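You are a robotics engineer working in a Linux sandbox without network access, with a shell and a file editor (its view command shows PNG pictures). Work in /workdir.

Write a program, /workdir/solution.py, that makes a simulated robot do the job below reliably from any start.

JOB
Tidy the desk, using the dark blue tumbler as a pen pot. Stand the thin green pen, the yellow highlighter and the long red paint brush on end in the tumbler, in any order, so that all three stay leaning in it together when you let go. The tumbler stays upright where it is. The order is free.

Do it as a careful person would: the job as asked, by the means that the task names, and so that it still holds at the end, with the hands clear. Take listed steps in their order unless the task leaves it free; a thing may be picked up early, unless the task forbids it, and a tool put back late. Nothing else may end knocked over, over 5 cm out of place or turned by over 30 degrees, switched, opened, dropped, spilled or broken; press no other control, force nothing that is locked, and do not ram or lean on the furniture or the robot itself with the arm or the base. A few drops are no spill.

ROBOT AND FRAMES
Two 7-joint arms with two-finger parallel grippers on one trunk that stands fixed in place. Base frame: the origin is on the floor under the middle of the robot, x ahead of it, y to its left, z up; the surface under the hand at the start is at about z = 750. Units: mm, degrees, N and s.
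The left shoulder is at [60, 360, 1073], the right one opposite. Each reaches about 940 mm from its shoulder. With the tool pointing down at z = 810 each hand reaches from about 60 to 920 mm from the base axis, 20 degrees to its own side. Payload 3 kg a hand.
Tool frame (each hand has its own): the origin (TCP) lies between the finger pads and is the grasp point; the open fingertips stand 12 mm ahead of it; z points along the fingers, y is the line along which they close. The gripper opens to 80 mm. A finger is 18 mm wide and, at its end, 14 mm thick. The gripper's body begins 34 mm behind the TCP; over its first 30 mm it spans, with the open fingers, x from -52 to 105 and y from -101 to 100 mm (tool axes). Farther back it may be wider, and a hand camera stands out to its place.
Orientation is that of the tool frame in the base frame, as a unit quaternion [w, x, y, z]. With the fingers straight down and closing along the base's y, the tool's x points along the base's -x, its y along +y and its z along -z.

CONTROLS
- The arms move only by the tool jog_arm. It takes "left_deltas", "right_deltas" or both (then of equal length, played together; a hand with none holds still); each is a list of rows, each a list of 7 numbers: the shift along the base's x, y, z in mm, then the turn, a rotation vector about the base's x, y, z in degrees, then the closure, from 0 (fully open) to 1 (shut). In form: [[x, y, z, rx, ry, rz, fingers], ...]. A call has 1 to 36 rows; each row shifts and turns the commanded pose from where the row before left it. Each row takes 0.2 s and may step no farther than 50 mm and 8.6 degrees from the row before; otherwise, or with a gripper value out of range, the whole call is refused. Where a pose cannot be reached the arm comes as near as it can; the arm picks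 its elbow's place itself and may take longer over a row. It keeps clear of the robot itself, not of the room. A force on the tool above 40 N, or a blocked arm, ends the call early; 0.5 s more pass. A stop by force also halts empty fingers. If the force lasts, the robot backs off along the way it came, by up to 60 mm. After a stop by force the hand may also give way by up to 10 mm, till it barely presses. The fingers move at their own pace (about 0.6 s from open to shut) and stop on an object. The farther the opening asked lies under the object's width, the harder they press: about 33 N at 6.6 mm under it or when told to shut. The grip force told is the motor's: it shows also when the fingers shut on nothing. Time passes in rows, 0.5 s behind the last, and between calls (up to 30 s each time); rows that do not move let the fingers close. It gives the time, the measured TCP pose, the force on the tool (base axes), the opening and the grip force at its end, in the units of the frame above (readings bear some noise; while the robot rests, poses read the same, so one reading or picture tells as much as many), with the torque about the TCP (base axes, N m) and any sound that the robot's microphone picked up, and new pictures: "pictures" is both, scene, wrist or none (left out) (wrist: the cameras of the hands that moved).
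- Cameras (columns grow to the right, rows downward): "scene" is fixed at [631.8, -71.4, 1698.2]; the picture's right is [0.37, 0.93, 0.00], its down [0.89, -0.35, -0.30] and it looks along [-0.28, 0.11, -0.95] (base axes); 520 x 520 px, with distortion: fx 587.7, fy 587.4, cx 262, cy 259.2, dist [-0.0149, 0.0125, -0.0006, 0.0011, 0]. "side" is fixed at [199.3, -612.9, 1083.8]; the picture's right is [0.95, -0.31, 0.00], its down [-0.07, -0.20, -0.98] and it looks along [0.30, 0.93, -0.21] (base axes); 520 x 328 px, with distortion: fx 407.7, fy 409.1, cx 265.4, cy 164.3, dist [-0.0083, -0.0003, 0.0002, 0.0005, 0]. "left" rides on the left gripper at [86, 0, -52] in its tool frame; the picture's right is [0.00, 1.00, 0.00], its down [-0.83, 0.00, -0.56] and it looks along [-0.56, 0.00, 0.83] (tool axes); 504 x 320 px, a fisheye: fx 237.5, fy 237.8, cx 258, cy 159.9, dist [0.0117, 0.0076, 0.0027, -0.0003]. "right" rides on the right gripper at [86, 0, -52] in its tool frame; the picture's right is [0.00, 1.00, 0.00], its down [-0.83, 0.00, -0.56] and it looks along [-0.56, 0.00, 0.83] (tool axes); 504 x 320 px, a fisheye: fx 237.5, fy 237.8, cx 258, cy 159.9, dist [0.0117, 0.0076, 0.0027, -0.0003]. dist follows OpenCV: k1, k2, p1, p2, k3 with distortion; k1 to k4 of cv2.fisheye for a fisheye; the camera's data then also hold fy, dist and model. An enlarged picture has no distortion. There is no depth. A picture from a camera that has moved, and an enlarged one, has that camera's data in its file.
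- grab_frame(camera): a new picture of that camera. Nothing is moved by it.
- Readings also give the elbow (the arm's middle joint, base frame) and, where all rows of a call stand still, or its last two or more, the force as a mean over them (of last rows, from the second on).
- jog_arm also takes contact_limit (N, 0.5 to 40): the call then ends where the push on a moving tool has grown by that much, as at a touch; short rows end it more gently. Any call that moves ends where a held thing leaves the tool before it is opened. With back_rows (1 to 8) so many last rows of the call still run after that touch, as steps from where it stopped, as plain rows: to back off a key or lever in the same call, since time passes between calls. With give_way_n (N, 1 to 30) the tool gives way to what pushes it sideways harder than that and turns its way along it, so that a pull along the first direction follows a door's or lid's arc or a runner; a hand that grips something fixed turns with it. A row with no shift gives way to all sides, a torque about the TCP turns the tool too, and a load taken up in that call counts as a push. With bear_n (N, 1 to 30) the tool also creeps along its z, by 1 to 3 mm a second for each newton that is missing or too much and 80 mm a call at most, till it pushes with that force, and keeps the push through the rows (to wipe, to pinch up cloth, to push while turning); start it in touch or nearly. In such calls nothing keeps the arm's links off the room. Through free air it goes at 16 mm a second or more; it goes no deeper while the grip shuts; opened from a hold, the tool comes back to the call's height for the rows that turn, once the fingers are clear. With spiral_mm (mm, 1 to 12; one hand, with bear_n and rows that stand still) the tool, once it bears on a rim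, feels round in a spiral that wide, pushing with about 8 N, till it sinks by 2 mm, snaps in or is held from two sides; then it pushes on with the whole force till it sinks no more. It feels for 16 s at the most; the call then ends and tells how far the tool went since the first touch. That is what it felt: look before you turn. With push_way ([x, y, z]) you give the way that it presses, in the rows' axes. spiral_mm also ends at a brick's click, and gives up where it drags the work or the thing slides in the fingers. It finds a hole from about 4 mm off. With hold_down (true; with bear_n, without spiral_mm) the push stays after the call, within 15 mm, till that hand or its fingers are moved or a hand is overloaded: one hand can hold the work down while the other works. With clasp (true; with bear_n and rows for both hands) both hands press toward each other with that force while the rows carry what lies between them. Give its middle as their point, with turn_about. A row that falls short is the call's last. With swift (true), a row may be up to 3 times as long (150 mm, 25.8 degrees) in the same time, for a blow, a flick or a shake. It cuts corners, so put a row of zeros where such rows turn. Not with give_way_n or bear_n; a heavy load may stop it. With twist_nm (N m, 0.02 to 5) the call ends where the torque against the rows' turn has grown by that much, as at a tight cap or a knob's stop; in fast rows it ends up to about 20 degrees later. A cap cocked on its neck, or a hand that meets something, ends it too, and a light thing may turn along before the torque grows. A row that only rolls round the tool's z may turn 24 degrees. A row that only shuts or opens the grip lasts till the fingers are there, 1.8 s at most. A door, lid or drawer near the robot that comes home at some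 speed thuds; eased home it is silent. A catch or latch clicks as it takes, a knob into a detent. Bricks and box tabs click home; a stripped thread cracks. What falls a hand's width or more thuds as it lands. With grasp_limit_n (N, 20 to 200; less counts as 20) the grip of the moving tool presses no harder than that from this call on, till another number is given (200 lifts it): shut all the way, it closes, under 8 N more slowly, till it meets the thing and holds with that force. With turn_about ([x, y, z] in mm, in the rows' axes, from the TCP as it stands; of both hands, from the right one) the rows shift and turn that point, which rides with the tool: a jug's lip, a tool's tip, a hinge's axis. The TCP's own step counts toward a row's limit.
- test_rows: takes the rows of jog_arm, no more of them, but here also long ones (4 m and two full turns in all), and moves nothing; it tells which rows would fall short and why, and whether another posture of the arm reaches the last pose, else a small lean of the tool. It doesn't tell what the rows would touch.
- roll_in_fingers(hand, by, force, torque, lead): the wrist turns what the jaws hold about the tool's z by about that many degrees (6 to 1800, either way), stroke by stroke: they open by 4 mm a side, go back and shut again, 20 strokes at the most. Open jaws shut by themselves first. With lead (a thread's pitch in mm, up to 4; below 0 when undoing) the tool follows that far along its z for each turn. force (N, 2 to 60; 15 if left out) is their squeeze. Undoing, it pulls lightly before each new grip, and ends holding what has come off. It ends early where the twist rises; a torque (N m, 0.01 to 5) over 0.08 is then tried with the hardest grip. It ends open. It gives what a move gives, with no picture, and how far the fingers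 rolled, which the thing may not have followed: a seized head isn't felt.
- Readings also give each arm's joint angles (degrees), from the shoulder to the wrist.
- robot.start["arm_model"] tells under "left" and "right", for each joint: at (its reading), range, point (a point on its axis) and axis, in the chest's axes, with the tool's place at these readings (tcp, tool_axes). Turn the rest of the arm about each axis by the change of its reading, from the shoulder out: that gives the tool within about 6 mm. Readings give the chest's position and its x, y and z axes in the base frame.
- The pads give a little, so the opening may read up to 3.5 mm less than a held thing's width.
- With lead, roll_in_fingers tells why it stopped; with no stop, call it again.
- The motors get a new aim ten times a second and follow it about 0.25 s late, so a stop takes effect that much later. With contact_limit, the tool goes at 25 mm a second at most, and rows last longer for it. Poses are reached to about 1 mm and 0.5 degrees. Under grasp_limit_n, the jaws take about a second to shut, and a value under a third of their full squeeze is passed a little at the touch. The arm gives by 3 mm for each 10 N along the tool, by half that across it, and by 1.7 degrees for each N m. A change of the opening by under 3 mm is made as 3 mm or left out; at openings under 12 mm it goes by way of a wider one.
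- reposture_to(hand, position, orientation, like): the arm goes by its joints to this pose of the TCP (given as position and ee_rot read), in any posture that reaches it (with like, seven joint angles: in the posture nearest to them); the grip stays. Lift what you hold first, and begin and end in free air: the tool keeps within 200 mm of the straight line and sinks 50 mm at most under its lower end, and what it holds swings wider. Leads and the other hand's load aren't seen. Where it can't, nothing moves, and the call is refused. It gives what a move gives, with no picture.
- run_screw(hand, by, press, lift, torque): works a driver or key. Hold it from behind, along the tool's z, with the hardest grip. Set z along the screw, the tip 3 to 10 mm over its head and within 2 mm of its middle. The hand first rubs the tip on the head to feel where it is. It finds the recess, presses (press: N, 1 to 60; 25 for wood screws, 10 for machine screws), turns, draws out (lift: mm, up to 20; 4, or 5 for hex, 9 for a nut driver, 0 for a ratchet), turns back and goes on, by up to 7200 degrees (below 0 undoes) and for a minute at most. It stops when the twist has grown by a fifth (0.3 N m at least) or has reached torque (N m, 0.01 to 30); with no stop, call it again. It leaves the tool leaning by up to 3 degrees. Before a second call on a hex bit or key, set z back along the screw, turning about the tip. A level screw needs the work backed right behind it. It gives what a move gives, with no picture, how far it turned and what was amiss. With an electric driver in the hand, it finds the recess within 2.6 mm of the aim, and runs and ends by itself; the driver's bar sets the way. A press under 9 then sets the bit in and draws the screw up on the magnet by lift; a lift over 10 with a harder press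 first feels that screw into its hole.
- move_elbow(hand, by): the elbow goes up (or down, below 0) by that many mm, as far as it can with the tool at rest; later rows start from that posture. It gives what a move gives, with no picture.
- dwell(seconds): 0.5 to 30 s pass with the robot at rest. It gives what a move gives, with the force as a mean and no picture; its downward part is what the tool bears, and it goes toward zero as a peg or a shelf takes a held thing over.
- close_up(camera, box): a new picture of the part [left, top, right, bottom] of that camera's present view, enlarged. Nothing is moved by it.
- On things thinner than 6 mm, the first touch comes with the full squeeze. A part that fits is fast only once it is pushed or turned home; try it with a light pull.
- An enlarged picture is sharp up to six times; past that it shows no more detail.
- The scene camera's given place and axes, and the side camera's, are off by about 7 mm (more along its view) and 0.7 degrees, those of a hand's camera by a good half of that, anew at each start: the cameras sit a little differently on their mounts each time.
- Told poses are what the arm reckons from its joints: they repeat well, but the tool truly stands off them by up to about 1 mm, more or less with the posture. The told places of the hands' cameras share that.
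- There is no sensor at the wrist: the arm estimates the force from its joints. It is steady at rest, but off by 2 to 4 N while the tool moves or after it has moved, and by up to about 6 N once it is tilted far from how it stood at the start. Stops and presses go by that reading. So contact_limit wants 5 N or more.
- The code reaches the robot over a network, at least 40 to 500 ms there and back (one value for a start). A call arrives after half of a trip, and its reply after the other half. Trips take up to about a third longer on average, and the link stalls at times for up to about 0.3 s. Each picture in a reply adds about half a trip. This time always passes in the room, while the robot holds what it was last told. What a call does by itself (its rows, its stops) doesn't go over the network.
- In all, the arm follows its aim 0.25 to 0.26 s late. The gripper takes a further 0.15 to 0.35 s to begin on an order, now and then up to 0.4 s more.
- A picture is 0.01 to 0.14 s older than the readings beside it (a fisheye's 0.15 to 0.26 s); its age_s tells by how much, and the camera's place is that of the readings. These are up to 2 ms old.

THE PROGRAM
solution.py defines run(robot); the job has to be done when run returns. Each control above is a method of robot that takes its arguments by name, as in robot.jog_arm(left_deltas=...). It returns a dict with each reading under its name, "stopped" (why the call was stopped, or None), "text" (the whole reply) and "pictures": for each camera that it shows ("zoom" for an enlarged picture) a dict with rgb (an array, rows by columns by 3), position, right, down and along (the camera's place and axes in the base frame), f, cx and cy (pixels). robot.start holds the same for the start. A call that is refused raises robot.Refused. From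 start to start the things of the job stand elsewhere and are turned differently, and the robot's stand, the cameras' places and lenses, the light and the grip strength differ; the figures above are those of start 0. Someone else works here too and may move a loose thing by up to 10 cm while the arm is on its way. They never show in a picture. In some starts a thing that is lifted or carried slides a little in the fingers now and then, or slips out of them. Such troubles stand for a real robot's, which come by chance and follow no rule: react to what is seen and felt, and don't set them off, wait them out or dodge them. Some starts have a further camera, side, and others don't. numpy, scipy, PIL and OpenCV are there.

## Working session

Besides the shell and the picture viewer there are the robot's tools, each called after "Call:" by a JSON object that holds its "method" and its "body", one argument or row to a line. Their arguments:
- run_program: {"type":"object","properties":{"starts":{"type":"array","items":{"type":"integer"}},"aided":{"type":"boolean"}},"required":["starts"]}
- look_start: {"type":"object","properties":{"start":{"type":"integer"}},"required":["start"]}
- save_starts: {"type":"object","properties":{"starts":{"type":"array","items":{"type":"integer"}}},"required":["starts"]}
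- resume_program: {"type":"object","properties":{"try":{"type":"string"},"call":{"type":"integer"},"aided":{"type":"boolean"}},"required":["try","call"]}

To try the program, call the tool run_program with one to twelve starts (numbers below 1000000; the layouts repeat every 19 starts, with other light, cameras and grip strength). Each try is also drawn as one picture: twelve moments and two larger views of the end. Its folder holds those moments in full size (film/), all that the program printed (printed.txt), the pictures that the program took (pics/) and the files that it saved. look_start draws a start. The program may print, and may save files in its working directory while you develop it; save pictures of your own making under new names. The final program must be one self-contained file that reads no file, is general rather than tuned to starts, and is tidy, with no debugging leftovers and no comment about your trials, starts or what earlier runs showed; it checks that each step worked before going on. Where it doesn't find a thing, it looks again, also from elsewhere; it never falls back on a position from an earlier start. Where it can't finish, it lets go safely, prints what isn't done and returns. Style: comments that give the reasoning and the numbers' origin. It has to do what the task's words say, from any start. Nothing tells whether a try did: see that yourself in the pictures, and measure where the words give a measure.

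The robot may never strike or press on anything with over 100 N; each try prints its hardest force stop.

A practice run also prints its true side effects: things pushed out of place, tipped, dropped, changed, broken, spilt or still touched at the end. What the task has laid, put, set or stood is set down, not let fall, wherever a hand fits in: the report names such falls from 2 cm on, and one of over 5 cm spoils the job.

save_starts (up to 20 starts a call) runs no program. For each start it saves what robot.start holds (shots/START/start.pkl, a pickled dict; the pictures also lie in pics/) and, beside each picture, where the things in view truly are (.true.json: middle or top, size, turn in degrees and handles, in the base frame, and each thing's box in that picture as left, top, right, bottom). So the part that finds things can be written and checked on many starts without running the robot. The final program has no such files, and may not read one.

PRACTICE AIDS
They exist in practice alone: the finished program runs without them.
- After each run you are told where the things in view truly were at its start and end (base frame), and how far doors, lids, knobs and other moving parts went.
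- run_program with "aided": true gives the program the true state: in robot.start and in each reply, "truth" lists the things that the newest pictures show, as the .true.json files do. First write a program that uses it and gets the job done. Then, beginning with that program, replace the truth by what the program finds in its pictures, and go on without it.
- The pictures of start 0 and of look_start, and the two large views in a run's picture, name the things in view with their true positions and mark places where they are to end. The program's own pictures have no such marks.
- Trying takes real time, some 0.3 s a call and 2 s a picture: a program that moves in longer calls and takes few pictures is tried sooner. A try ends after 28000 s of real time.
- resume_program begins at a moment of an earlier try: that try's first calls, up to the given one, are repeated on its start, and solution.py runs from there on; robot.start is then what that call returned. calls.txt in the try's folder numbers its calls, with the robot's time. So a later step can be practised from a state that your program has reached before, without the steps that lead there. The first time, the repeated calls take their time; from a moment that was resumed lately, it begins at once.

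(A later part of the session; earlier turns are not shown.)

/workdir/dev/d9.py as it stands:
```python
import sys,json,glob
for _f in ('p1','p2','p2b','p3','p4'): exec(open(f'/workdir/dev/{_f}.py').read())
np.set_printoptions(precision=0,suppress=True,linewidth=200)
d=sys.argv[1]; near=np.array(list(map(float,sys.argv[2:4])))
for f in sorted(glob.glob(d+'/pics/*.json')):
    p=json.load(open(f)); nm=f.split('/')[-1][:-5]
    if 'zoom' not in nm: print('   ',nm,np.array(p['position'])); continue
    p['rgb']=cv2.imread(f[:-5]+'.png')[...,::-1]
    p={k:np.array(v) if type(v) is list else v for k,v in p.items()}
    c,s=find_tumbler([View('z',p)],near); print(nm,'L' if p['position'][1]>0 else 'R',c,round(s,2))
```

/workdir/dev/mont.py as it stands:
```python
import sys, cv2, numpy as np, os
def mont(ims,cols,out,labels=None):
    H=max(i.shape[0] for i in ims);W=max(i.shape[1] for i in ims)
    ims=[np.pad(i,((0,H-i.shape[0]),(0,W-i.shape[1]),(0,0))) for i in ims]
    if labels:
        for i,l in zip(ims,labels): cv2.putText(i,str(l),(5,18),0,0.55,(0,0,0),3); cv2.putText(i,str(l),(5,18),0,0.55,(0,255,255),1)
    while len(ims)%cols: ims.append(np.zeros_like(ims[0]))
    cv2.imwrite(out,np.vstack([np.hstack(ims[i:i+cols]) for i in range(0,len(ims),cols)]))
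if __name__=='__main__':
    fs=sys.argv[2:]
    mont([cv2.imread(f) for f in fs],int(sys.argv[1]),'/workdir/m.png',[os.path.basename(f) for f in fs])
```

View /workdir/m.png

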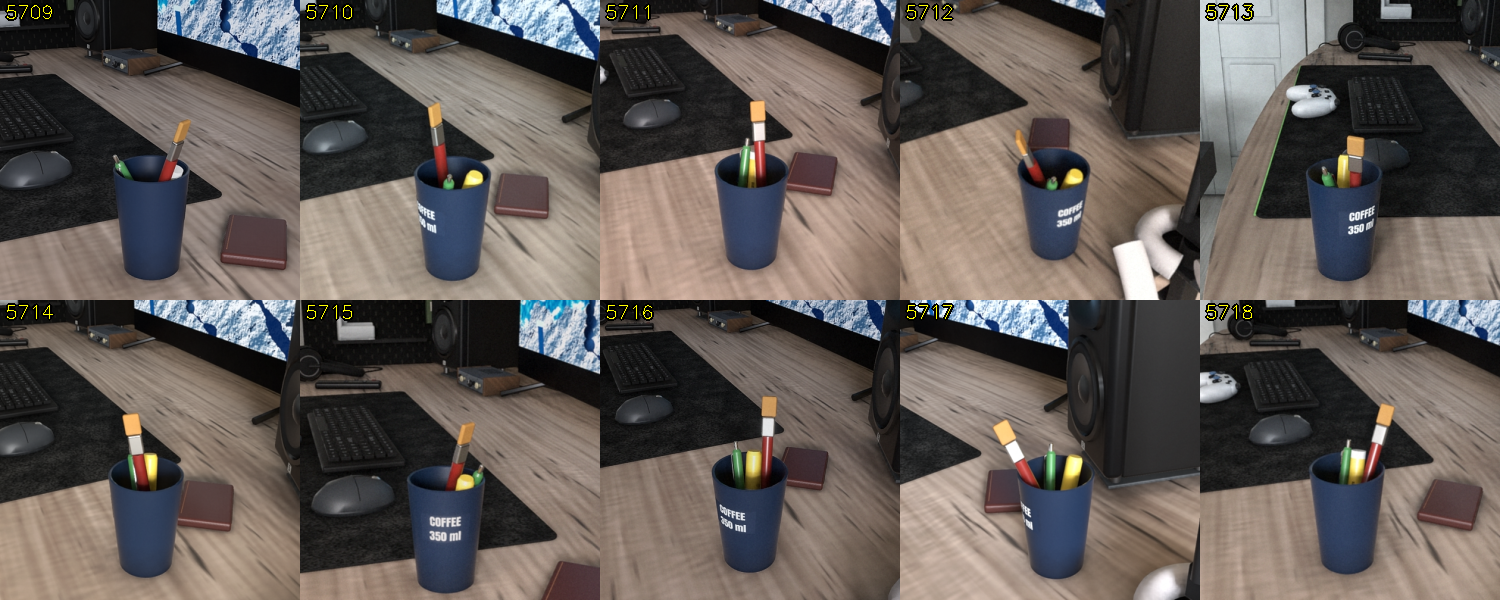

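Call:
{"method": "run_program", "body": {
  "starts": [5700,5701,5702,5703,5704,5705,5706,5707,5708]
}}

```text
start 5700: the program ran to its end; ended at 337 s after 248 calls; force stops 0; side effects: none; picture: runs/020_start5700/film.png
truly, at the start (base frame, mm): pen middle [409.0, -28.0, 755.0], turned -72.0 degrees; travel tumbler middle [638.0, 39.0, 808.0], turned -101.0 degrees; highlighter middle [455.0, 135.0, 758.0], turned -7.0 degrees; paint brush middle [422.0, 180.0, 756.0], turned 0.0 degrees; lower boom arm middle [700.0, -156.0, 1029.0], turned to -0.0 degrees (shut -25.0, open 20.0); upper boom arm middle [698.0, 132.0, 1251.0], turned to -0.0 degrees (shut -20.0, open 45.0); microphone middle [700.0, 547.0, 1174.0], turned to -0.0 degrees (shut -35.0, open 35.0); boom swivel middle [700.0, -165.0, 806.0], turned to -0.0 degrees (shut -20.0, open 75.0); knotted sock middle [699.0, -161.0, 780.0]; computer mouse middle [515.0, 462.0, 773.0], turned -82.0 degrees; knotted sock middle [613.0, -177.0, 696.0]; studio speaker middle [938.0, 95.0, 930.0], turned -115.0 degrees
truly, at the end (base frame, mm): pen middle [652.0, 43.0, 818.0], turned 131.0 degrees; travel tumbler middle [638.0, 39.0, 808.0], turned -101.0 degrees; highlighter middle [646.0, 28.0, 815.0], turned -50.0 degrees; paint brush middle [637.0, 18.0, 841.0], turned -62.0 degrees; lower boom arm middle [700.0, -156.0, 1029.0], turned to -0.0 degrees (shut -25.0, open 20.0); mouse wheel middle [545.0, 466.0, 784.0], turned to 0.0 degrees (shut 0.0, open 360.0); computer mouse middle [515.0, 462.0, 773.0], turned -82.0 degrees; microphone middle [700.0, 547.0, 1174.0], turned to -0.0 degrees (shut -35.0, open 35.0); black keyboard mute key middle [500.0, 622.0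, 774.0], slid to -0.0 (shut 0.0, open 4.0); black keyboard number pad enter key middle [519.0, 622.0, 774.0], slid to -0.0 (shut 0.0, open 4.0); black keyboard calc key middle [538.0, 623.0, 774.0], slid to -0.0 (shut 0.0, open 4.0); black keyboard number pad dot key middle [500.0, 641.0, 774.0], slid to -0.0 (shut 0.0, open 4.0); boom swivel middle [700.0, -165.0, 806.0], turned to -0.0 degrees (shut -20.0, open 75.0); upper boom arm middle [698.0, 132.0, 1251.0], turned to -0.0 degrees (shut -20.0, open 45.0); black keyboard number pad three key middle [519.0, 641.0, 774.0], slid to -0.0 (shut 0.0, open 4.0); black keyboard plus key middle [557.0, 623.0, 774.0], slid to -0.0 (shut 0.0, open 4.0)
truly, parts that move: lower boom arm turns from -25 (shut) to 20 (open) degrees: -0 at the start, -0 to -0 on the way, -0 at the end; upper boom arm turns from -20 (shut) to 45 (open) degrees: -0 at the start, -0 to -0 on the way, -0 at the end; microphone turns from -35 (shut) to 35 (open) degrees: -0 at the start, -0 to -0 on the way, -0 at the end; boom swivel turns from -20 (shut) to 75 (open) degrees: -0 at the start, -0 to -0 on the way, -0 at the end; black keyboard mute key slides from 0 (shut) to 4 (open) mm: -0 at the start, -0 to -0 on the way, -0 at the end; black keyboard number pad enter key slides from 0 (shut) to 4 (open) mm: -0 at the start, -0 to -0 on the way, -0 at the end; black keyboard calc key slides from 0 (shut) to 4 (open) mm: -0 at the start, -0 to -0 on the way, -0 at the end; black keyboard number pad dot key slides from 0 (shut) to 4 (open) mm: -0 at the start, -0 to -0 on the way, -0 at the end
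Done: all three stand in the tumbler.

start 5701: the program ran to its end; ended at 492 s after 328 calls; force stops 0; side effects: none; picture: runs/020_start5701/film.png
truly, at the start (base frame, mm): pen middle [459.0, -73.0, 755.0], turned -59.0 degrees; travel tumbler middle [554.0, 163.0, 808.0], turned 71.0 degrees; highlighter middle [350.0, 24.0, 758.0], turned -69.0 degrees; paint brush middle [367.0, 200.0, 756.0], turned 172.0 degrees; microphone middle [650.0, 497.0, 1174.0], turned to -0.0 degrees (shut -35.0, open 35.0); lower boom arm middle [650.0, -206.0, 1029.0], turned to -0.0 degrees (shut -25.0, open 20.0); upper boom arm middle [648.0, 82.0, 1251.0], turned to -0.0 degrees (shut -20.0, open 45.0); computer mouse middle [465.0, 412.0, 773.0], turned -82.0 degrees; boom swivel middle [650.0, -215.0, 806.0], turned to -0.0 degrees (shut -20.0, open 75.0); black keyboard calc key middle [488.0, 573.0, 774.0], slid to -0.0 (shut 0.0, open 4.0); black keyboard plus key middle [507.0, 573.0, 774.0], slid to -0.0 (shut 0.0, open 4.0); black keyboard number pad enter key middle [469.0, 572.0, 774.0], slid to -0.0 (shut 0.0, open 4.0); black keyboard number pad minus key middle [526.0, 574.0, 774.0], slid to -0.0 (shut 0.0, open 4.0); black keyboard mute key middle [450.0, 572.0, 774.0], slid to -0.0 (shut 0.0, open 4.0); black keyboard rec key middle [545.0, 574.0, 774.0], slid to -0.0 (shut 0.0, open 4.0); knotted sock middle [649.0, -211.0, 780.0]
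truly, at the end (base frame, mm): pen middle [553.0, 164.0, 820.0], turned -149.0 degrees; travel tumbler middle [554.0, 163.0, 808.0], turned 71.0 degrees; highlighter middle [564.0, 174.0, 814.0], turned -89.0 degrees; paint brush middle [574.0, 165.0, 840.0], turned 40.0 degrees; lower boom arm middle [650.0, -206.0, 1029.0], turned to -0.0 degrees (shut -25.0, open 20.0); microphone middle [650.0, 497.0, 1174.0], turned to -0.0 degrees (shut -35.0, open 35.0); mouse wheel middle [495.0, 416.0, 784.0], turned to 0.0 degrees (shut 0.0, open 360.0); computer mouse middle [465.0, 412.0, 773.0], turned -82.0 degrees; black keyboard mute key middle [450.0, 572.0, 774.0], slid to -0.0 (shut 0.0, open 4.0); black keyboard number pad enter key middle [469.0, 572.0, 774.0], slid to -0.0 (shut 0.0, open 4.0); boom swivel middle [650.0, -215.0, 806.0], turned to -0.0 degrees (shut -20.0, open 75.0); black keyboard calc key middle [488.0, 573.0, 774.0], slid to -0.0 (shut 0.0, open 4.0); black keyboard number pad dot key middle [450.0, 591.0, 774.0], slid to -0.0 (shut 0.0, open 4.0); black keyboard plus key middle [507.0, 573.0, 774.0], slid to -0.0 (shut 0.0, open 4.0); black keyboard number pad three key middle [469.0, 591.0, 774.0], slid to -0.0 (shut 0.0, open 4.0); black keyboard number pad minus key middle [526.0, 574.0, 774.0], slid to -0.0 (shut 0.0, open 4.0)
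truly, parts that move: microphone turns from -35 (shut) to 35 (open) degrees: -0 at the start, -0 to -0 on the way, -0 at the end; lower boom arm turns from -25 (shut) to 20 (open) degrees: -0 at the start, -0 to -0 on the way, -0 at the end; upper boom arm turns from -20 (shut) to 45 (open) degrees: -0 at the start, -0 to -0 on the way, -0 at the end; boom swivel turns from -20 (shut) to 75 (open) degrees: -0 at the start, -0 to -0 on the way, -0 at the end; black keyboard calc key slides from 0 (shut) to 4 (open) mm: -0 at the start, -0 to -0 on the way, -0 at the end; black keyboard plus key slides from 0 (shut) to 4 (open) mm: -0 at the start, -0 to -0 on the way, -0 at the end; black keyboard number pad enter key slides from 0 (shut) to 4 (open) mm: -0 at the start, -0 to -0 on the way, -0 at the end; black keyboard number pad minus key slides from 0 (shut) to 4 (open) mm: -0 at the start, -0 to -0 on the way, -0 at the end
Fetching the highlighter: stopped in row 1 (left hand): the held thing left the tool; the commanded pose is now the measured one
Fetching the pen: stopped in row 4 (right hand): the held thing left the tool; the commanded pose is now the measured one
Done: all three stand in the tumbler.

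start 5702: the program ran to its end; ended at 393 s after 308 calls; force stops 0; side effects: none; picture: runs/020_start5702/film.png
truly, at the start (base frame, mm): pen middle [340.0, 67.0, 755.0], turned 106.0 degrees; travel tumbler middle [512.0, -5.0, 808.0], turned -138.0 degrees; highlighter middle [519.0, 131.0, 758.0], turned -56.0 degrees; paint brush middle [445.0, 253.0, 756.0], turned 9.0 degrees; lower boom arm middle [650.0, -156.0, 1029.0], turned to -0.0 degrees (shut -25.0, open 20.0); microphone middle [650.0, 547.0, 1174.0], turned to -0.0 degrees (shut -35.0, open 35.0); upper boom arm middle [648.0, 132.0, 1251.0], turned to -0.0 degrees (shut -20.0, open 45.0); boom swivel middle [650.0, -165.0, 806.0], turned to -0.0 degrees (shut -20.0, open 75.0); knotted sock middle [649.0, -161.0, 780.0]; computer mouse middle [465.0, 462.0, 773.0], turned -82.0 degrees
truly, at the end (base frame, mm): pen middle [504.0, -8.0, 818.0], turned 79.0 degrees; travel tumbler middle [512.0, -5.0, 808.0], turned -138.0 degrees; highlighter middle [518.0, -17.0, 814.0], turned 121.0 degrees; paint brush middle [510.0, 6.0, 845.0], turned -167.0 degrees; lower boom arm middle [650.0, -156.0, 1029.0], turned to -0.0 degrees (shut -25.0, open 20.0); microphone middle [650.0, 547.0, 1174.0], turned to -0.0 degrees (shut -35.0, open 35.0); mouse wheel middle [495.0, 466.0, 784.0], turned to 0.0 degrees (shut 0.0, open 360.0); computer mouse middle [465.0, 462.0, 773.0], turned -82.0 degrees; boom swivel middle [650.0, -165.0, 806.0], turned to -0.0 degrees (shut -20.0, open 75.0); upper boom arm middle [648.0, 132.0, 1251.0], turned to -0.0 degrees (shut -20.0, open 45.0); black keyboard mute key middle [450.0, 622.0, 774.0], slid to -0.0 (shut 0.0, open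 4.0); black keyboard number pad enter key middle [469.0, 622.0, 774.0], slid to -0.0 (shut 0.0, open 4.0); black keyboard calc key middle [488.0, 623.0, 774.0], slid to -0.0 (shut 0.0, open 4.0); black keyboard plus key middle [507.0, 623.0, 774.0], slid to -0.0 (shut 0.0, open 4.0); black keyboard number pad dot key middle [450.0, 641.0, 774.0], slid to -0.0 (shut 0.0, open 4.0); black keyboard number pad three key middle [469.0, 641.0, 774.0], slid to -0.0 (shut 0.0, open 4.0)
truly, parts that move: lower boom arm turns from -25 (shut) to 20 (open) degrees: -0 at the start, -0 to -0 on the way, -0 at the end; microphone turns from -35 (shut) to 35 (open) degrees: -0 at the start, -0 to -0 on the way, -0 at the end; upper boom arm turns from -20 (shut) to 45 (open) degrees: -0 at the start, -0 to -0 on the way, -0 at the end; boom swivel turns from -20 (shut) to 75 (open) degrees: -0 at the start, -0 to -0 on the way, -0 at the end; black keyboard mute key slides from 0 (shut) to 4 (open) mm: -0 at the start, -0 to -0 on the way, -0 at the end; black keyboard number pad enter key slides from 0 (shut) to 4 (open) mm: -0 at the start, -0 to -0 on the way, -0 at the end; black keyboard calc key slides from 0 (shut) to 4 (open) mm: -0 at the start, -0 to -0 on the way, -0 at the end; black keyboard plus key slides from 0 (shut) to 4 (open) mm: -0 at the start, -0 to -0 on the way, -0 at the end
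Fetching the highlighter: the highlighter is not where it was seen
Done: all three stand in the tumbler.

start 5703: the program ran to its end; ended at 519 s after 414 calls; force stops 0; side effects: tumbler was pushed out of place; picture: runs/020_start5703/film.png
truly, at the start (base frame, mm): pen middle [374.0, -125.0, 755.0], turned 88.0 degrees; travel tumbler middle [471.0, 17.0, 808.0], turned 76.0 degrees; highlighter middle [351.0, 70.0, 758.0], turned -162.0 degrees; paint brush middle [372.0, 130.0, 756.0], turned 0.0 degrees; lower boom arm middle [650.0, -206.0, 1029.0], turned to -0.0 degrees (shut -25.0, open 20.0); upper boom arm middle [648.0, 82.0, 1251.0], turned to -0.0 degrees (shut -20.0, open 45.0); microphone middle [650.0, 497.0, 1174.0], turned to -0.0 degrees (shut -35.0, open 35.0); boom swivel middle [650.0, -215.0, 806.0], turned to -0.0 degrees (shut -20.0, open 75.0); knotted sock middle [649.0, -211.0, 780.0]; computer mouse middle [465.0, 412.0, 773.0], turned -82.0 degrees; leather wallet middle [663.0, 114.0, 757.0]; knotted sock middle [563.0, -227.0, 696.0]
truly, at the end (base frame, mm): pen middle [451.0, 19.0, 818.0], turned -103.0 degrees; travel tumbler middle [445.0, 16.0, 808.0], turned 149.0 degrees; highlighter middle [439.0, 28.0, 814.0], turned 83.0 degrees; paint brush middle [466.0, 29.0, 843.0], turned 78.0 degrees; lower boom arm middle [650.0, -206.0, 1029.0], turned to -0.0 degrees (shut -25.0, open 20.0); microphone middle [650.0, 497.0, 1174.0], turned to -0.0 degrees (shut -35.0, open 35.0); mouse wheel middle [495.0, 416.0, 784.0], turned to 0.0 degrees (shut 0.0, open 360.0); computer mouse middle [465.0, 412.0, 773.0], turned -82.0 degrees; black keyboard mute key middle [450.0, 572.0, 774.0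], slid to -0.0 (shut 0.0, open 4.0); black keyboard number pad enter key middle [469.0, 572.0, 774.0], slid to -0.0 (shut 0.0, open 4.0); boom swivel middle [650.0, -215.0, 806.0], turned to -0.0 degrees (shut -20.0, open 75.0); black keyboard calc key middle [488.0, 573.0, 774.0], slid to -0.0 (shut 0.0, open 4.0); black keyboard number pad dot key middle [449.0, 591.0, 774.0], slid to -0.0 (shut 0.0, open 4.0); black keyboard plus key middle [507.0, 573.0, 774.0], slid to -0.0 (shut 0.0, open 4.0); black keyboard number pad three key middle [468.0, 591.0, 774.0], slid to -0.0 (shut 0.0, open 4.0); black keyboard number pad minus key middle [526.0, 574.0, 774.0], slid to -0.0 (shut 0.0, open 4.0)
truly, parts that move: lower boom arm turns from -25 (shut) to 20 (open) degrees: -0 at the start, -0 to -0 on the way, -0 at the end; upper boom arm turns from -20 (shut) to 45 (open) degrees: -0 at the start, -0 to -0 on the way, -0 at the end; microphone turns from -35 (shut) to 35 (open) degrees: -0 at the start, -0 to -0 on the way, -0 at the end; boom swivel turns from -20 (shut) to 75 (open) degrees: -0 at the start, -0 to -0 on the way, -0 at the end; black keyboard mute key slides from 0 (shut) to 4 (open) mm: -0 at the start, -0 to -0 on the way, -0 at the end; black keyboard number pad enter key slides from 0 (shut) to 4 (open) mm: -0 at the start, -0 to -0 on the way, -0 at the end; black keyboard calc key slides from 0 (shut) to 4 (open) mm: -0 at the start, -0 to -0 on the way, -0 at the end; black keyboard number pad dot key slides from 0 (shut) to 4 (open) mm: -0 at the start, -0 to -0 on the way, -0 at the end
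Fetching the pen: no way into the tumbler with the pen held as it is
Fetching the pen: stopped in row 4 (right hand): the held thing left the tool; the commanded pose is now the measured one
Fetching the paint brush: stopped in row 4 (left hand): the held thing left the tool; the commanded pose is now the measured one
Done: all three stand in the tumbler.

start 5704: the program ran to its end; ended at 424 s after 336 calls; force stops 0; side effects: none; picture: runs/020_start5704/film.png
truly, at the start (base frame, mm): pen middle [352.0, -6.0, 755.0], turned -121.0 degrees; travel tumbler middle [523.0, 51.0, 808.0], turned 140.0 degrees; highlighter middle [537.0, -72.0, 758.0], turned 145.0 degrees; paint brush middle [372.0, 130.0, 756.0], turned 0.0 degrees; lower boom arm middle [650.0, -206.0, 1029.0], turned to -0.0 degrees (shut -25.0, open 20.0); upper boom arm middle [648.0, 82.0, 1251.0], turned to -0.0 degrees (shut -20.0, open 45.0); microphone middle [650.0, 497.0, 1174.0], turned to -0.0 degrees (shut -35.0, open 35.0); boom swivel middle [650.0, -215.0, 806.0], turned to -0.0 degrees (shut -20.0, open 75.0); leather wallet middle [663.0, 113.0, 757.0]; computer mouse middle [465.0, 412.0, 773.0], turned -82.0 degrees; knotted sock middle [649.0, -211.0, 780.0]; studio speaker middle [888.0, 45.0, 930.0], turned -115.0 degrees
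truly, at the end (base frame, mm): pen middle [509.0, 49.0, 818.0], turned -60.0 degrees; travel tumbler middle [523.0, 50.0, 808.0], turned 141.0 degrees; highlighter middle [521.0, 59.0, 814.0], turned 83.0 degrees; paint brush middle [516.0, 32.0, 840.0], turned -141.0 degrees; lower boom arm middle [650.0, -206.0, 1029.0], turned to -0.0 degrees (shut -25.0, open 20.0); microphone middle [650.0, 497.0, 1174.0], turned to -0.0 degrees (shut -35.0, open 35.0); mouse wheel middle [495.0, 416.0, 784.0], turned to 0.0 degrees (shut 0.0, open 360.0); computer mouse middle [465.0, 412.0, 773.0], turned -82.0 degrees; black keyboard mute key middle [450.0, 572.0, 774.0], slid to -0.0 (shut 0.0, open 4.0); black keyboard number pad enter key middle [469.0, 572.0, 774.0], slid to -0.0 (shut 0.0, open 4.0); boom swivel middle [650.0, -215.0, 806.0], turned to -0.0 degrees (shut -20.0, open 75.0); black keyboard calc key middle [488.0, 573.0, 774.0], slid to -0.0 (shut 0.0, open 4.0); black keyboard number pad dot key middle [450.0, 591.0, 774.0], slid to -0.0 (shut 0.0, open 4.0); black keyboard plus key middle [507.0, 573.0, 774.0], slid to -0.0 (shut 0.0, open 4.0); black keyboard number pad three key middle [469.0, 591.0, 774.0], slid to -0.0 (shut 0.0, open 4.0); black keyboard number pad minus key middle [526.0, 574.0, 774.0], slid to -0.0 (shut 0.0, open 4.0)
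truly, parts that move: lower boom arm turns from -25 (shut) to 20 (open) degrees: -0 at the start, -0 to -0 on the way, -0 at the end; upper boom arm turns from -20 (shut) to 45 (open) degrees: -0 at the start, -0 to -0 on the way, -0 at the end; microphone turns from -35 (shut) to 35 (open) degrees: -0 at the start, -0 to -0 on the way, -0 at the end; boom swivel turns from -20 (shut) to 75 (open) degrees: -0 at the start, -0 to -0 on the way, -0 at the end; black keyboard mute key slides from 0 (shut) to 4 (open) mm: -0 at the start, -0 to -0 on the way, -0 at the end; black keyboard number pad enter key slides from 0 (shut) to 4 (open) mm: -0 at the start, -0 to -0 on the way, -0 at the end; black keyboard calc key slides from 0 (shut) to 4 (open) mm: -0 at the start, -0 to -0 on the way, -0 at the end; black keyboard number pad dot key slides from 0 (shut) to 4 (open) mm: -0 at the start, -0 to -0 on the way, -0 at the end
Done: all three stand in the tumbler.

start 5705: the program ran to its end; ended at 365 s after 301 calls; force stops 0; side effects: none; picture: runs/020_start5705/film.png
truly, at the start (base frame, mm): pen middle [385.0, 187.0, 755.0], turned 6.0 degrees; travel tumbler middle [529.0, 173.0, 808.0], turned 89.0 degrees; highlighter middle [583.0, -25.0, 758.0], turned -157.0 degrees; paint brush middle [440.0, 74.0, 756.0], turned -4.0 degrees; upper boom arm middle [648.0, 82.0, 1251.0], turned to -0.0 degrees (shut -20.0, open 45.0); microphone middle [650.0, 497.0, 1174.0], turned to -0.0 degrees (shut -35.0, open 35.0); lower boom arm middle [650.0, -206.0, 1029.0], turned to -0.0 degrees (shut -25.0, open 20.0); mouse wheel middle [495.0, 416.0, 784.0], turned to 0.0 degrees (shut 0.0, open 360.0); boom swivel middle [650.0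, -215.0, 806.0], turned to -0.0 degrees (shut -20.0, open 75.0); computer mouse middle [465.0, 412.0, 773.0], turned -82.0 degrees; knotted sock middle [649.0, -211.0, 780.0]; leather wallet middle [663.0, 114.0, 757.0]
truly, at the end (base frame, mm): pen middle [528.0, 184.0, 818.0], turned -150.0 degrees; travel tumbler middle [529.0, 173.0, 808.0], turned 89.0 degrees; highlighter middle [532.0, 164.0, 814.0], turned -70.0 degrees; paint brush middle [548.0, 161.0, 842.0], turned -69.0 degrees; lower boom arm middle [650.0, -206.0, 1029.0], turned to -0.0 degrees (shut -25.0, open 20.0); microphone middle [650.0, 497.0, 1174.0], turned to -0.0 degrees (shut -35.0, open 35.0); mouse wheel middle [495.0, 416.0, 784.0], turned to 0.0 degrees (shut 0.0, open 360.0); computer mouse middle [465.0, 412.0, 773.0], turned -82.0 degrees; black keyboard mute key middle [450.0, 572.0, 774.0], slid to -0.0 (shut 0.0, open 4.0); black keyboard number pad enter key middle [469.0, 572.0, 774.0], slid to -0.0 (shut 0.0, open 4.0); boom swivel middle [650.0, -215.0, 806.0], turned to -0.0 degrees (shut -20.0, open 75.0); black keyboard calc key middle [488.0, 573.0, 774.0], slid to -0.0 (shut 0.0, open 4.0); black keyboard number pad dot key middle [449.0, 591.0, 774.0], slid to -0.0 (shut 0.0, open 4.0); black keyboard plus key middle [507.0, 573.0, 774.0], slid to -0.0 (shut 0.0, open 4.0); black keyboard number pad three key middle [468.0, 591.0, 774.0], slid to -0.0 (shut 0.0, open 4.0); black keyboard number pad minus key middle [526.0, 574.0, 774.0], slid to -0.0 (shut 0.0, open 4.0)
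truly, parts that move: upper boom arm turns from -20 (shut) to 45 (open) degrees: -0 at the start, -0 to -0 on the way, -0 at the end; microphone turns from -35 (shut) to 35 (open) degrees: -0 at the start, -0 to -0 on the way, -0 at the end; lower boom arm turns from -25 (shut) to 20 (open) degrees: -0 at the start, -0 to -0 on the way, -0 at the end; mouse wheel turns from 0 (shut) to 360 (open) degrees: 0 at the start, 0 to 0 on the way, 0 at the end; boom swivel turns from -20 (shut) to 75 (open) degrees: -0 at the start, -0 to -0 on the way, -0 at the end; black keyboard mute key slides from 0 (shut) to 4 (open) mm: -0 at the start, -0 to -0 on the way, -0 at the end; black keyboard number pad enter key slides from 0 (shut) to 4 (open) mm: -0 at the start, -0 to -0 on the way, -0 at the end; black keyboard calc key slides from 0 (shut) to 4 (open) mm: -0 at the start, -0 to -0 on the way, -0 at the end
Done: all three stand in the tumbler.

start 5706: the program ran to its end; ended at 508 s after 357 calls; force stops 0; side effects: none; picture: runs/020_start5706/film.png
truly, at the start (base frame, mm): pen middle [343.0, -95.0, 755.0], turned 90.0 degrees; travel tumbler middle [423.0, 30.0, 808.0], turned 27.0 degrees; highlighter middle [559.0, -38.0, 758.0], turned -53.0 degrees; paint brush middle [434.0, 155.0, 756.0], turned -172.0 degrees; lower boom arm middle [650.0, -256.0, 1029.0], turned to -0.0 degrees (shut -25.0, open 20.0); upper boom arm middle [648.0, 32.0, 1251.0], turned to -0.0 degrees (shut -20.0, open 45.0); microphone middle [650.0, 447.0, 1174.0], turned to -0.0 degrees (shut -35.0, open 35.0); mouse wheel middle [495.0, 366.0, 784.0], turned to 0.0 degrees (shut 0.0, open 360.0); computer mouse middle [465.0, 362.0, 773.0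], turned -82.0 degrees; leather wallet middle [663.0, 63.0, 757.0]; boom swivel middle [650.0, -265.0, 806.0], turned to -0.0 degrees (shut -20.0, open 75.0); studio speaker middle [888.0, -5.0, 930.0], turned -115.0 degrees; knotted sock middle [649.0, -261.0, 780.0]; black keyboard rec key middle [545.0, 524.0, 774.0], slid to -0.0 (shut 0.0, open 4.0); black keyboard number pad minus key middle [526.0, 524.0, 774.0], slid to -0.0 (shut 0.0, open 4.0)
truly, at the end (base frame, mm): pen middle [416.0, 36.0, 817.0], turned -102.0 degrees; travel tumbler middle [423.0, 28.0, 808.0], turned 27.0 degrees; highlighter middle [428.0, 40.0, 815.0], turned 52.0 degrees; paint brush middle [446.0, 39.0, 844.0], turned 50.0 degrees; lower boom arm middle [650.0, -256.0, 1029.0], turned to -0.0 degrees (shut -25.0, open 20.0); microphone middle [650.0, 447.0, 1174.0], turned to -0.0 degrees (shut -35.0, open 35.0); mouse wheel middle [495.0, 366.0, 784.0], turned to 0.0 degrees (shut 0.0, open 360.0); computer mouse middle [465.0, 362.0, 773.0], turned -82.0 degrees; black keyboard mute key middle [450.0, 522.0, 774.0], slid to -0.0 (shut 0.0, open 4.0); black keyboard number pad enter key middle [469.0, 522.0, 774.0], slid to -0.0 (shut 0.0, open 4.0); black keyboard calc key middle [488.0, 523.0, 774.0], slid to -0.0 (shut 0.0, open 4.0); black keyboard number pad dot key middle [450.0, 541.0, 774.0], slid to -0.0 (shut 0.0, open 4.0); black keyboard number pad three key middle [469.0, 541.0, 774.0], slid to -0.0 (shut 0.0, open 4.0); black keyboard plus key middle [507.0, 523.0, 774.0], slid to -0.0 (shut 0.0, open 4.0); black keyboard number pad six key middle [488.0, 542.0, 774.0], slid to -0.0 (shut 0.0, open 4.0); black keyboard number pad minus key middle [526.0, 524.0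, 774.0], slid to -0.0 (shut 0.0, open 4.0)
truly, parts that move: lower boom arm turns from -25 (shut) to 20 (open) degrees: -0 at the start, -0 to -0 on the way, -0 at the end; upper boom arm turns from -20 (shut) to 45 (open) degrees: -0 at the start, -0 to -0 on the way, -0 at the end; microphone turns from -35 (shut) to 35 (open) degrees: -0 at the start, -0 to -0 on the way, -0 at the end; mouse wheel turns from 0 (shut) to 360 (open) degrees: 0 at the start, 0 to 0 on the way, 0 at the end; boom swivel turns from -20 (shut) to 75 (open) degrees: -0 at the start, -0 to -0 on the way, -0 at the end; black keyboard rec key slides from 0 (shut) to 4 (open) mm: -0 at the start, -0 to -0 on the way, -0 at the end; black keyboard number pad minus key slides from 0 (shut) to 4 (open) mm: -0 at the start, -0 to -0 on the way, -0 at the end; black keyboard mute key slides from 0 (shut) to 4 (open) mm: -0 at the start, -0 to -0 on the way, -0 at the end
Fetching the highlighter: the highlighter is not where it was seen
Done: all three stand in the tumbler.

start 5707: the program ran to its end; ended at 366 s after 278 calls; force stops 0; side effects: none; picture: runs/020_start5707/film.png
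truly, at the start (base frame, mm): pen middle [492.0, 89.0, 755.0], turned -9.0 degrees; travel tumbler middle [547.0, 234.0, 808.0], turned -85.0 degrees; highlighter middle [491.0, -68.0, 758.0], turned 4.0 degrees; paint brush middle [372.0, 180.0, 756.0], turned 0.0 degrees; microphone middle [650.0, 547.0, 1174.0], turned to -0.0 degrees (shut -35.0, open 35.0); lower boom arm middle [650.0, -156.0, 1029.0], turned to -0.0 degrees (shut -25.0, open 20.0); upper boom arm middle [648.0, 132.0, 1251.0], turned to -0.0 degrees (shut -20.0, open 45.0); computer mouse middle [465.0, 462.0, 773.0], turned -82.0 degrees; boom swivel middle [650.0, -165.0, 806.0], turned to -0.0 degrees (shut -20.0, open 75.0); knotted sock middle [649.0, -161.0, 780.0]; black keyboard plus key middle [507.0, 623.0, 774.0], slid to -0.0 (shut 0.0, open 4.0); black keyboard number pad minus key middle [526.0, 624.0, 774.0], slid to -0.0 (shut 0.0, open 4.0); black keyboard calc key middle [488.0, 623.0, 774.0], slid to -0.0 (shut 0.0, open 4.0); black keyboard rec key middle [545.0, 624.0, 774.0], slid to -0.0 (shut 0.0, open 4.0); black keyboard number pad enter key middle [469.0, 622.0, 774.0], slid to -0.0 (shut 0.0, open 4.0); black keyboard mute key middle [450.0, 622.0, 774.0], slid to -0.0 (shut 0.0, open 4.0)
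truly, at the end (base frame, mm): pen middle [538.0, 237.0, 817.0], turned 4.0 degrees; travel tumbler middle [545.0, 230.0, 808.0], turned -87.0 degrees; highlighter middle [550.0, 221.0, 814.0], turned -55.0 degrees; paint brush middle [542.0, 207.0, 842.0], turned -53.0 degrees; lower boom arm middle [650.0, -156.0, 1029.0], turned to -0.0 degrees (shut -25.0, open 20.0); microphone middle [650.0, 547.0, 1174.0], turned to -0.0 degrees (shut -35.0, open 35.0); mouse wheel middle [495.0, 466.0, 784.0], turned to 0.0 degrees (shut 0.0, open 360.0); computer mouse middle [465.0, 462.0, 773.0], turned -82.0 degrees; upper boom arm middle [648.0, 132.0, 1251.0], turned to -0.0 degrees (shut -20.0, open 45.0); boom swivel middle [650.0, -165.0, 806.0], turned to -0.0 degrees (shut -20.0, open 75.0); black keyboard mute key middle [450.0, 622.0, 774.0], slid to -0.0 (shut 0.0, open 4.0); black keyboard number pad enter key middle [469.0, 622.0, 774.0], slid to -0.0 (shut 0.0, open 4.0); black keyboard calc key middle [488.0, 623.0, 774.0], slid to -0.0 (shut 0.0, open 4.0); black keyboard plus key middle [507.0, 623.0, 774.0], slid to -0.0 (shut 0.0, open 4.0); black keyboard number pad dot key middle [450.0, 641.0, 774.0], slid to -0.0 (shut 0.0, open 4.0); black keyboard number pad three key middle [469.0, 641.0, 774.0], slid to -0.0 (shut 0.0, open 4.0)
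truly, parts that move: microphone turns from -35 (shut) to 35 (open) degrees: -0 at the start, -0 to -0 on the way, -0 at the end; lower boom arm turns from -25 (shut) to 20 (open) degrees: -0 at the start, -0 to -0 on the way, -0 at the end; upper boom arm turns from -20 (shut) to 45 (open) degrees: -0 at the start, -0 to -0 on the way, -0 at the end; boom swivel turns from -20 (shut) to 75 (open) degrees: -0 at the start, -0 to -0 on the way, -0 at the end; black keyboard plus key slides from 0 (shut) to 4 (open) mm: -0 at the start, -0 to -0 on the way, -0 at the end; black keyboard number pad minus key slides from 0 (shut) to 4 (open) mm: -0 at the start, -0 to -0 on the way, -0 at the end; black keyboard calc key slides from 0 (shut) to 4 (open) mm: -0 at the start, -0 to -0 on the way, -0 at the end; black keyboard rec key slides from 0 (shut) to 4 (open) mm: -0 at the start, -0 to -0 on the way, -0 at the end
Fetching the highlighter: the highlighter is not where it was seen
Done: all three stand in the tumbler.

start 5708: the program ran to its end; ended at 393 s after 280 calls; force stops 0; side effects: none; picture: runs/020_start5708/film.png
truly, at the start (base frame, mm): pen middle [404.0, -22.0, 755.0], turned 114.0 degrees; travel tumbler middle [656.0, -53.0, 808.0], turned -112.0 degrees; highlighter middle [530.0, -97.0, 758.0], turned 124.0 degrees; paint brush middle [422.0, 80.0, 756.0], turned 0.0 degrees; upper boom arm middle [698.0, 32.0, 1251.0], turned to -0.0 degrees (shut -20.0, open 45.0); lower boom arm middle [700.0, -256.0, 1029.0], turned to -0.0 degrees (shut -25.0, open 20.0); microphone middle [700.0, 447.0, 1174.0], turned to -0.0 degrees (shut -35.0, open 35.0); computer mouse middle [515.0, 362.0, 773.0], turned -82.0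 degrees; leather wallet middle [713.0, 63.0, 757.0]; boom swivel middle [700.0, -265.0, 806.0], turned to -0.0 degrees (shut -20.0, open 75.0); black keyboard number pad enter key middle [519.0, 522.0, 774.0], slid to -0.0 (shut 0.0, open 4.0)
truly, at the end (base frame, mm): pen middle [666.0, -54.0, 818.0], turned -127.0 degrees; travel tumbler middle [656.0, -53.0, 808.0], turned -112.0 degrees; highlighter middle [661.0, -43.0, 814.0], turned 72.0 degrees; paint brush middle [666.0, -71.0, 841.0], turned -24.0 degrees; lower boom arm middle [700.0, -256.0, 1029.0], turned to -0.0 degrees (shut -25.0, open 20.0); microphone middle [700.0, 447.0, 1174.0], turned to -0.0 degrees (shut -35.0, open 35.0); mouse wheel middle [545.0, 366.0, 784.0], turned to 0.0 degrees (shut 0.0, open 360.0); computer mouse middle [515.0, 362.0, 773.0], turned -82.0 degrees; black keyboard mute key middle [500.0, 522.0, 774.0], slid to -0.0 (shut 0.0, open 4.0); black keyboard number pad enter key middle [519.0, 522.0, 774.0], slid to -0.0 (shut 0.0, open 4.0); black keyboard number pad dot key middle [500.0, 541.0, 774.0], slid to -0.0 (shut 0.0, open 4.0); black keyboard calc key middle [538.0, 523.0, 774.0], slid to -0.0 (shut 0.0, open 4.0); black keyboard number pad three key middle [519.0, 541.0, 774.0], slid to -0.0 (shut 0.0, open 4.0); black keyboard number pad zero key middle [499.0, 560.0, 774.0], slid to -0.0 (shut 0.0, open 4.0); black keyboard plus key middle [557.0, 523.0, 774.0], slid to -0.0 (shut 0.0, open 4.0); black keyboard number pad six key middle [538.0, 542.0, 774.0], slid to -0.0 (shut 0.0, open 4.0)
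truly, parts that move: upper boom arm turns from -20 (shut) to 45 (open) degrees: -0 at the start, -0 to -0 on the way, -0 at the end; lower boom arm turns from -25 (shut) to 20 (open) degrees: -0 at the start, -0 to -0 on the way, -0 at the end; microphone turns from -35 (shut) to 35 (open) degrees: -0 at the start, -0 to -0 on the way, -0 at the end; boom swivel turns from -20 (shut) to 75 (open) degrees: -0 at the start, -0 to -0 on the way, -0 at the end; black keyboard number pad enter key slides from 0 (shut) to 4 (open) mm: -0 at the start, -0 to -0 on the way, -0 at the end; black keyboard mute key slides from 0 (shut) to 4 (open) mm: -0 at the start, -0 to -0 on the way, -0 at the end; black keyboard number pad dot key slides from 0 (shut) to 4 (open) mm: -0 at the start, -0 to -0 on the way, -0 at the end; black keyboard calc key slides from 0 (shut) to 4 (open) mm: -0 at the start, -0 to -0 on the way, -0 at the end
Fetching the highlighter: the highlighter is not where it was seen
Done: all three stand in the tumbler.
```

```bash
cd /workdir; export OMP_NUM_THREADS=1; python3 dev/d9.py runs/020_start5703 471 17 | tail -n +13 | sed 's/^ *//; s/\. */ /g' | tr '\n' ';' | cut -c1-3000
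```

```text
046_left [ 378 470 1122 ];048_right [ 376 -368 1120 ];051_zoom L [465 24 ] 0 59;055_zoom R [470 8 ] 0 8;069_left [335 64 971 ];074_left [337 64 885 ];081_left [337 63 863 ];086_zoom R [470 8 ] 0 8;088_left [337 63 971 ];097_zoom R [470 8 ] 0 81;100_left [ 430 85 1005 ];105_zoom R [470 8 ] 0 81;107_left [ 428 87 1010 ];111_zoom R [470 8 ] 0 8;113_left [428 87 961 ];126_left [ 378 470 1122 ];129_right [ 397 -381 1086 ];132_zoom L [465 23 ] 0 47;134_zoom R [470 8 ] 0 8;146_right [ 370 -150 967 ];150_right [ 372 -147 882 ];157_right [ 373 -148 860 ];162_zoom L [465 25 ] 0 48;164_right [ 372 -148 968 ];173_zoom L [465 24 ] 0 47;175_right [ 461 -77 1000 ];181_zoom L [465 23 ] 0 46;183_right [461 -70 997 ];186_zoom L [465 24 ] 0 46;188_right [461 -69 948 ];194_zoom L [465 24 ] 0 48;197_right [461 -66 994 ];216_left [ 400 484 1082 ];218_right [ 377 -367 1118 ];221_zoom L [440 21 ] 0 59;224_zoom R [444 6 ] 0 67;242_right [350 27 969 ];247_right [350 30 883 ];253_right [349 29 860 ];262_left [ 407 485 1082 ];264_right [ 377 -367 1121 ];266_zoom L [439 22 ] 0 59;269_zoom R [444 7 ] 0 68;293_right [348 28 968 ];298_right [347 34 883 ];304_right [346 33 860 ];308_zoom L [440 22 ] 0 58;310_right [346 33 969 ];319_zoom L [440 22 ] 0 6;321_right [ 434 -91 1010 ];324_zoom L [440 22 ] 0 61;326_right [435 -91 962 ];341_left [ 408 484 1082 ];343_right [ 377 -368 1120 ];345_zoom L [440 22 ] 0 61;349_zoom R [444 6 ] 0 65;355_left [457 127 926 ];360_left [458 129 839 ];366_left [459 128 817 ];377_left [ 377 470 1121 ];379_right [ 404 -382 1087 ];382_zoom L [440 22 ] 0 61;384_zoom R [444 6 ] 0 66;407_right [440 164 969 ];411_right [438 164 882 ];417_right [441 165 860 ];422_zoom L [440 22 ] 0 56;424_right [440 164 968 ];431_zoom L [440 21 ] 0 61;433_right [ 404 -65 1038 ];436_zoom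 L [440 22 ] 0 58;438_right [404 -66 991 ];450_left [ 408 485 1082 ];452_right [ 377 -366 1120 ];454_zoom L [440 24 ] 0 53;457_zoom R [444 6 ] 0 65;
```

```bash
cd /workdir/runs/020_start5703; awk '$2>165 && $2<260' calls.txt | grep -v "dwell" | tr '\n' ';'; cd pics; python3 /workdir/dev/mont.py 4 181_zoom.png 186_zoom.png 194_zoom.png 221_zoom.png 183_right.png 188_right.png 197_right.png 218_right.png; python3 -c "
import cv2; i=cv2.imread('/workdir/m.png')[:830]; cv2.imwrite('/workdir/m.png',cv2.resize(i,None,fx=.75,fy=.75))"
```

```text
131 167.4 s jog_arm;132 168.2 s jog_arm;134 169.3 s grab_frame;135 171.2 s jog_arm;136 172.7 s jog_arm;138 173.8 s close_up;140 175.0 s grab_frame;141 175.8 s test_rows;142 176.1 s test_rows;143 177.8 s jog_arm;144 182.0 s jog_arm;145 186.3 s jog_arm;146 187.1 s jog_arm;148 188.2 s close_up;150 189.4 s grab_frame;151 190.4 s test_rows;152 190.4 s test_rows;153 191.3 s jog_arm;155 192.4 s close_up;157 193.6 s grab_frame;158 196.4 s jog_arm;160 197.6 s close_up;162 198.7 s grab_frame;163 199.9 s jog_arm;164 200.6 s test_rows;165 200.6 s test_rows;166 201.4 s jog_arm;168 202.5 s close_up;170 203.7 s grab_frame;171 207.9 s jog_arm;172 209.9 s test_rows;173 212.9 s jog_arm;174 217.6 s jog_arm;175 220.3 s jog_arm;176 221.1 s jog_arm;177 222.3 s jog_arm;178 223.6 s jog_arm;179 223.7 s test_rows;180 223.8 s test_rows;181 231.7 s jog_arm;182 239.5 s jog_arm;183 243.3 s jog_arm;184 245.1 s jog_arm;186 246.2 s grab_frame;188 247.4 s grab_frame;189 248.5 s jog_arm;191 249.6 s close_up;192 251.2 s jog_arm;194 252.3 s close_up;195 255.7 s test_rows;196 256.3 s test_rows;197 256.4 s test_rows;198 259.7 s test_rows;
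```

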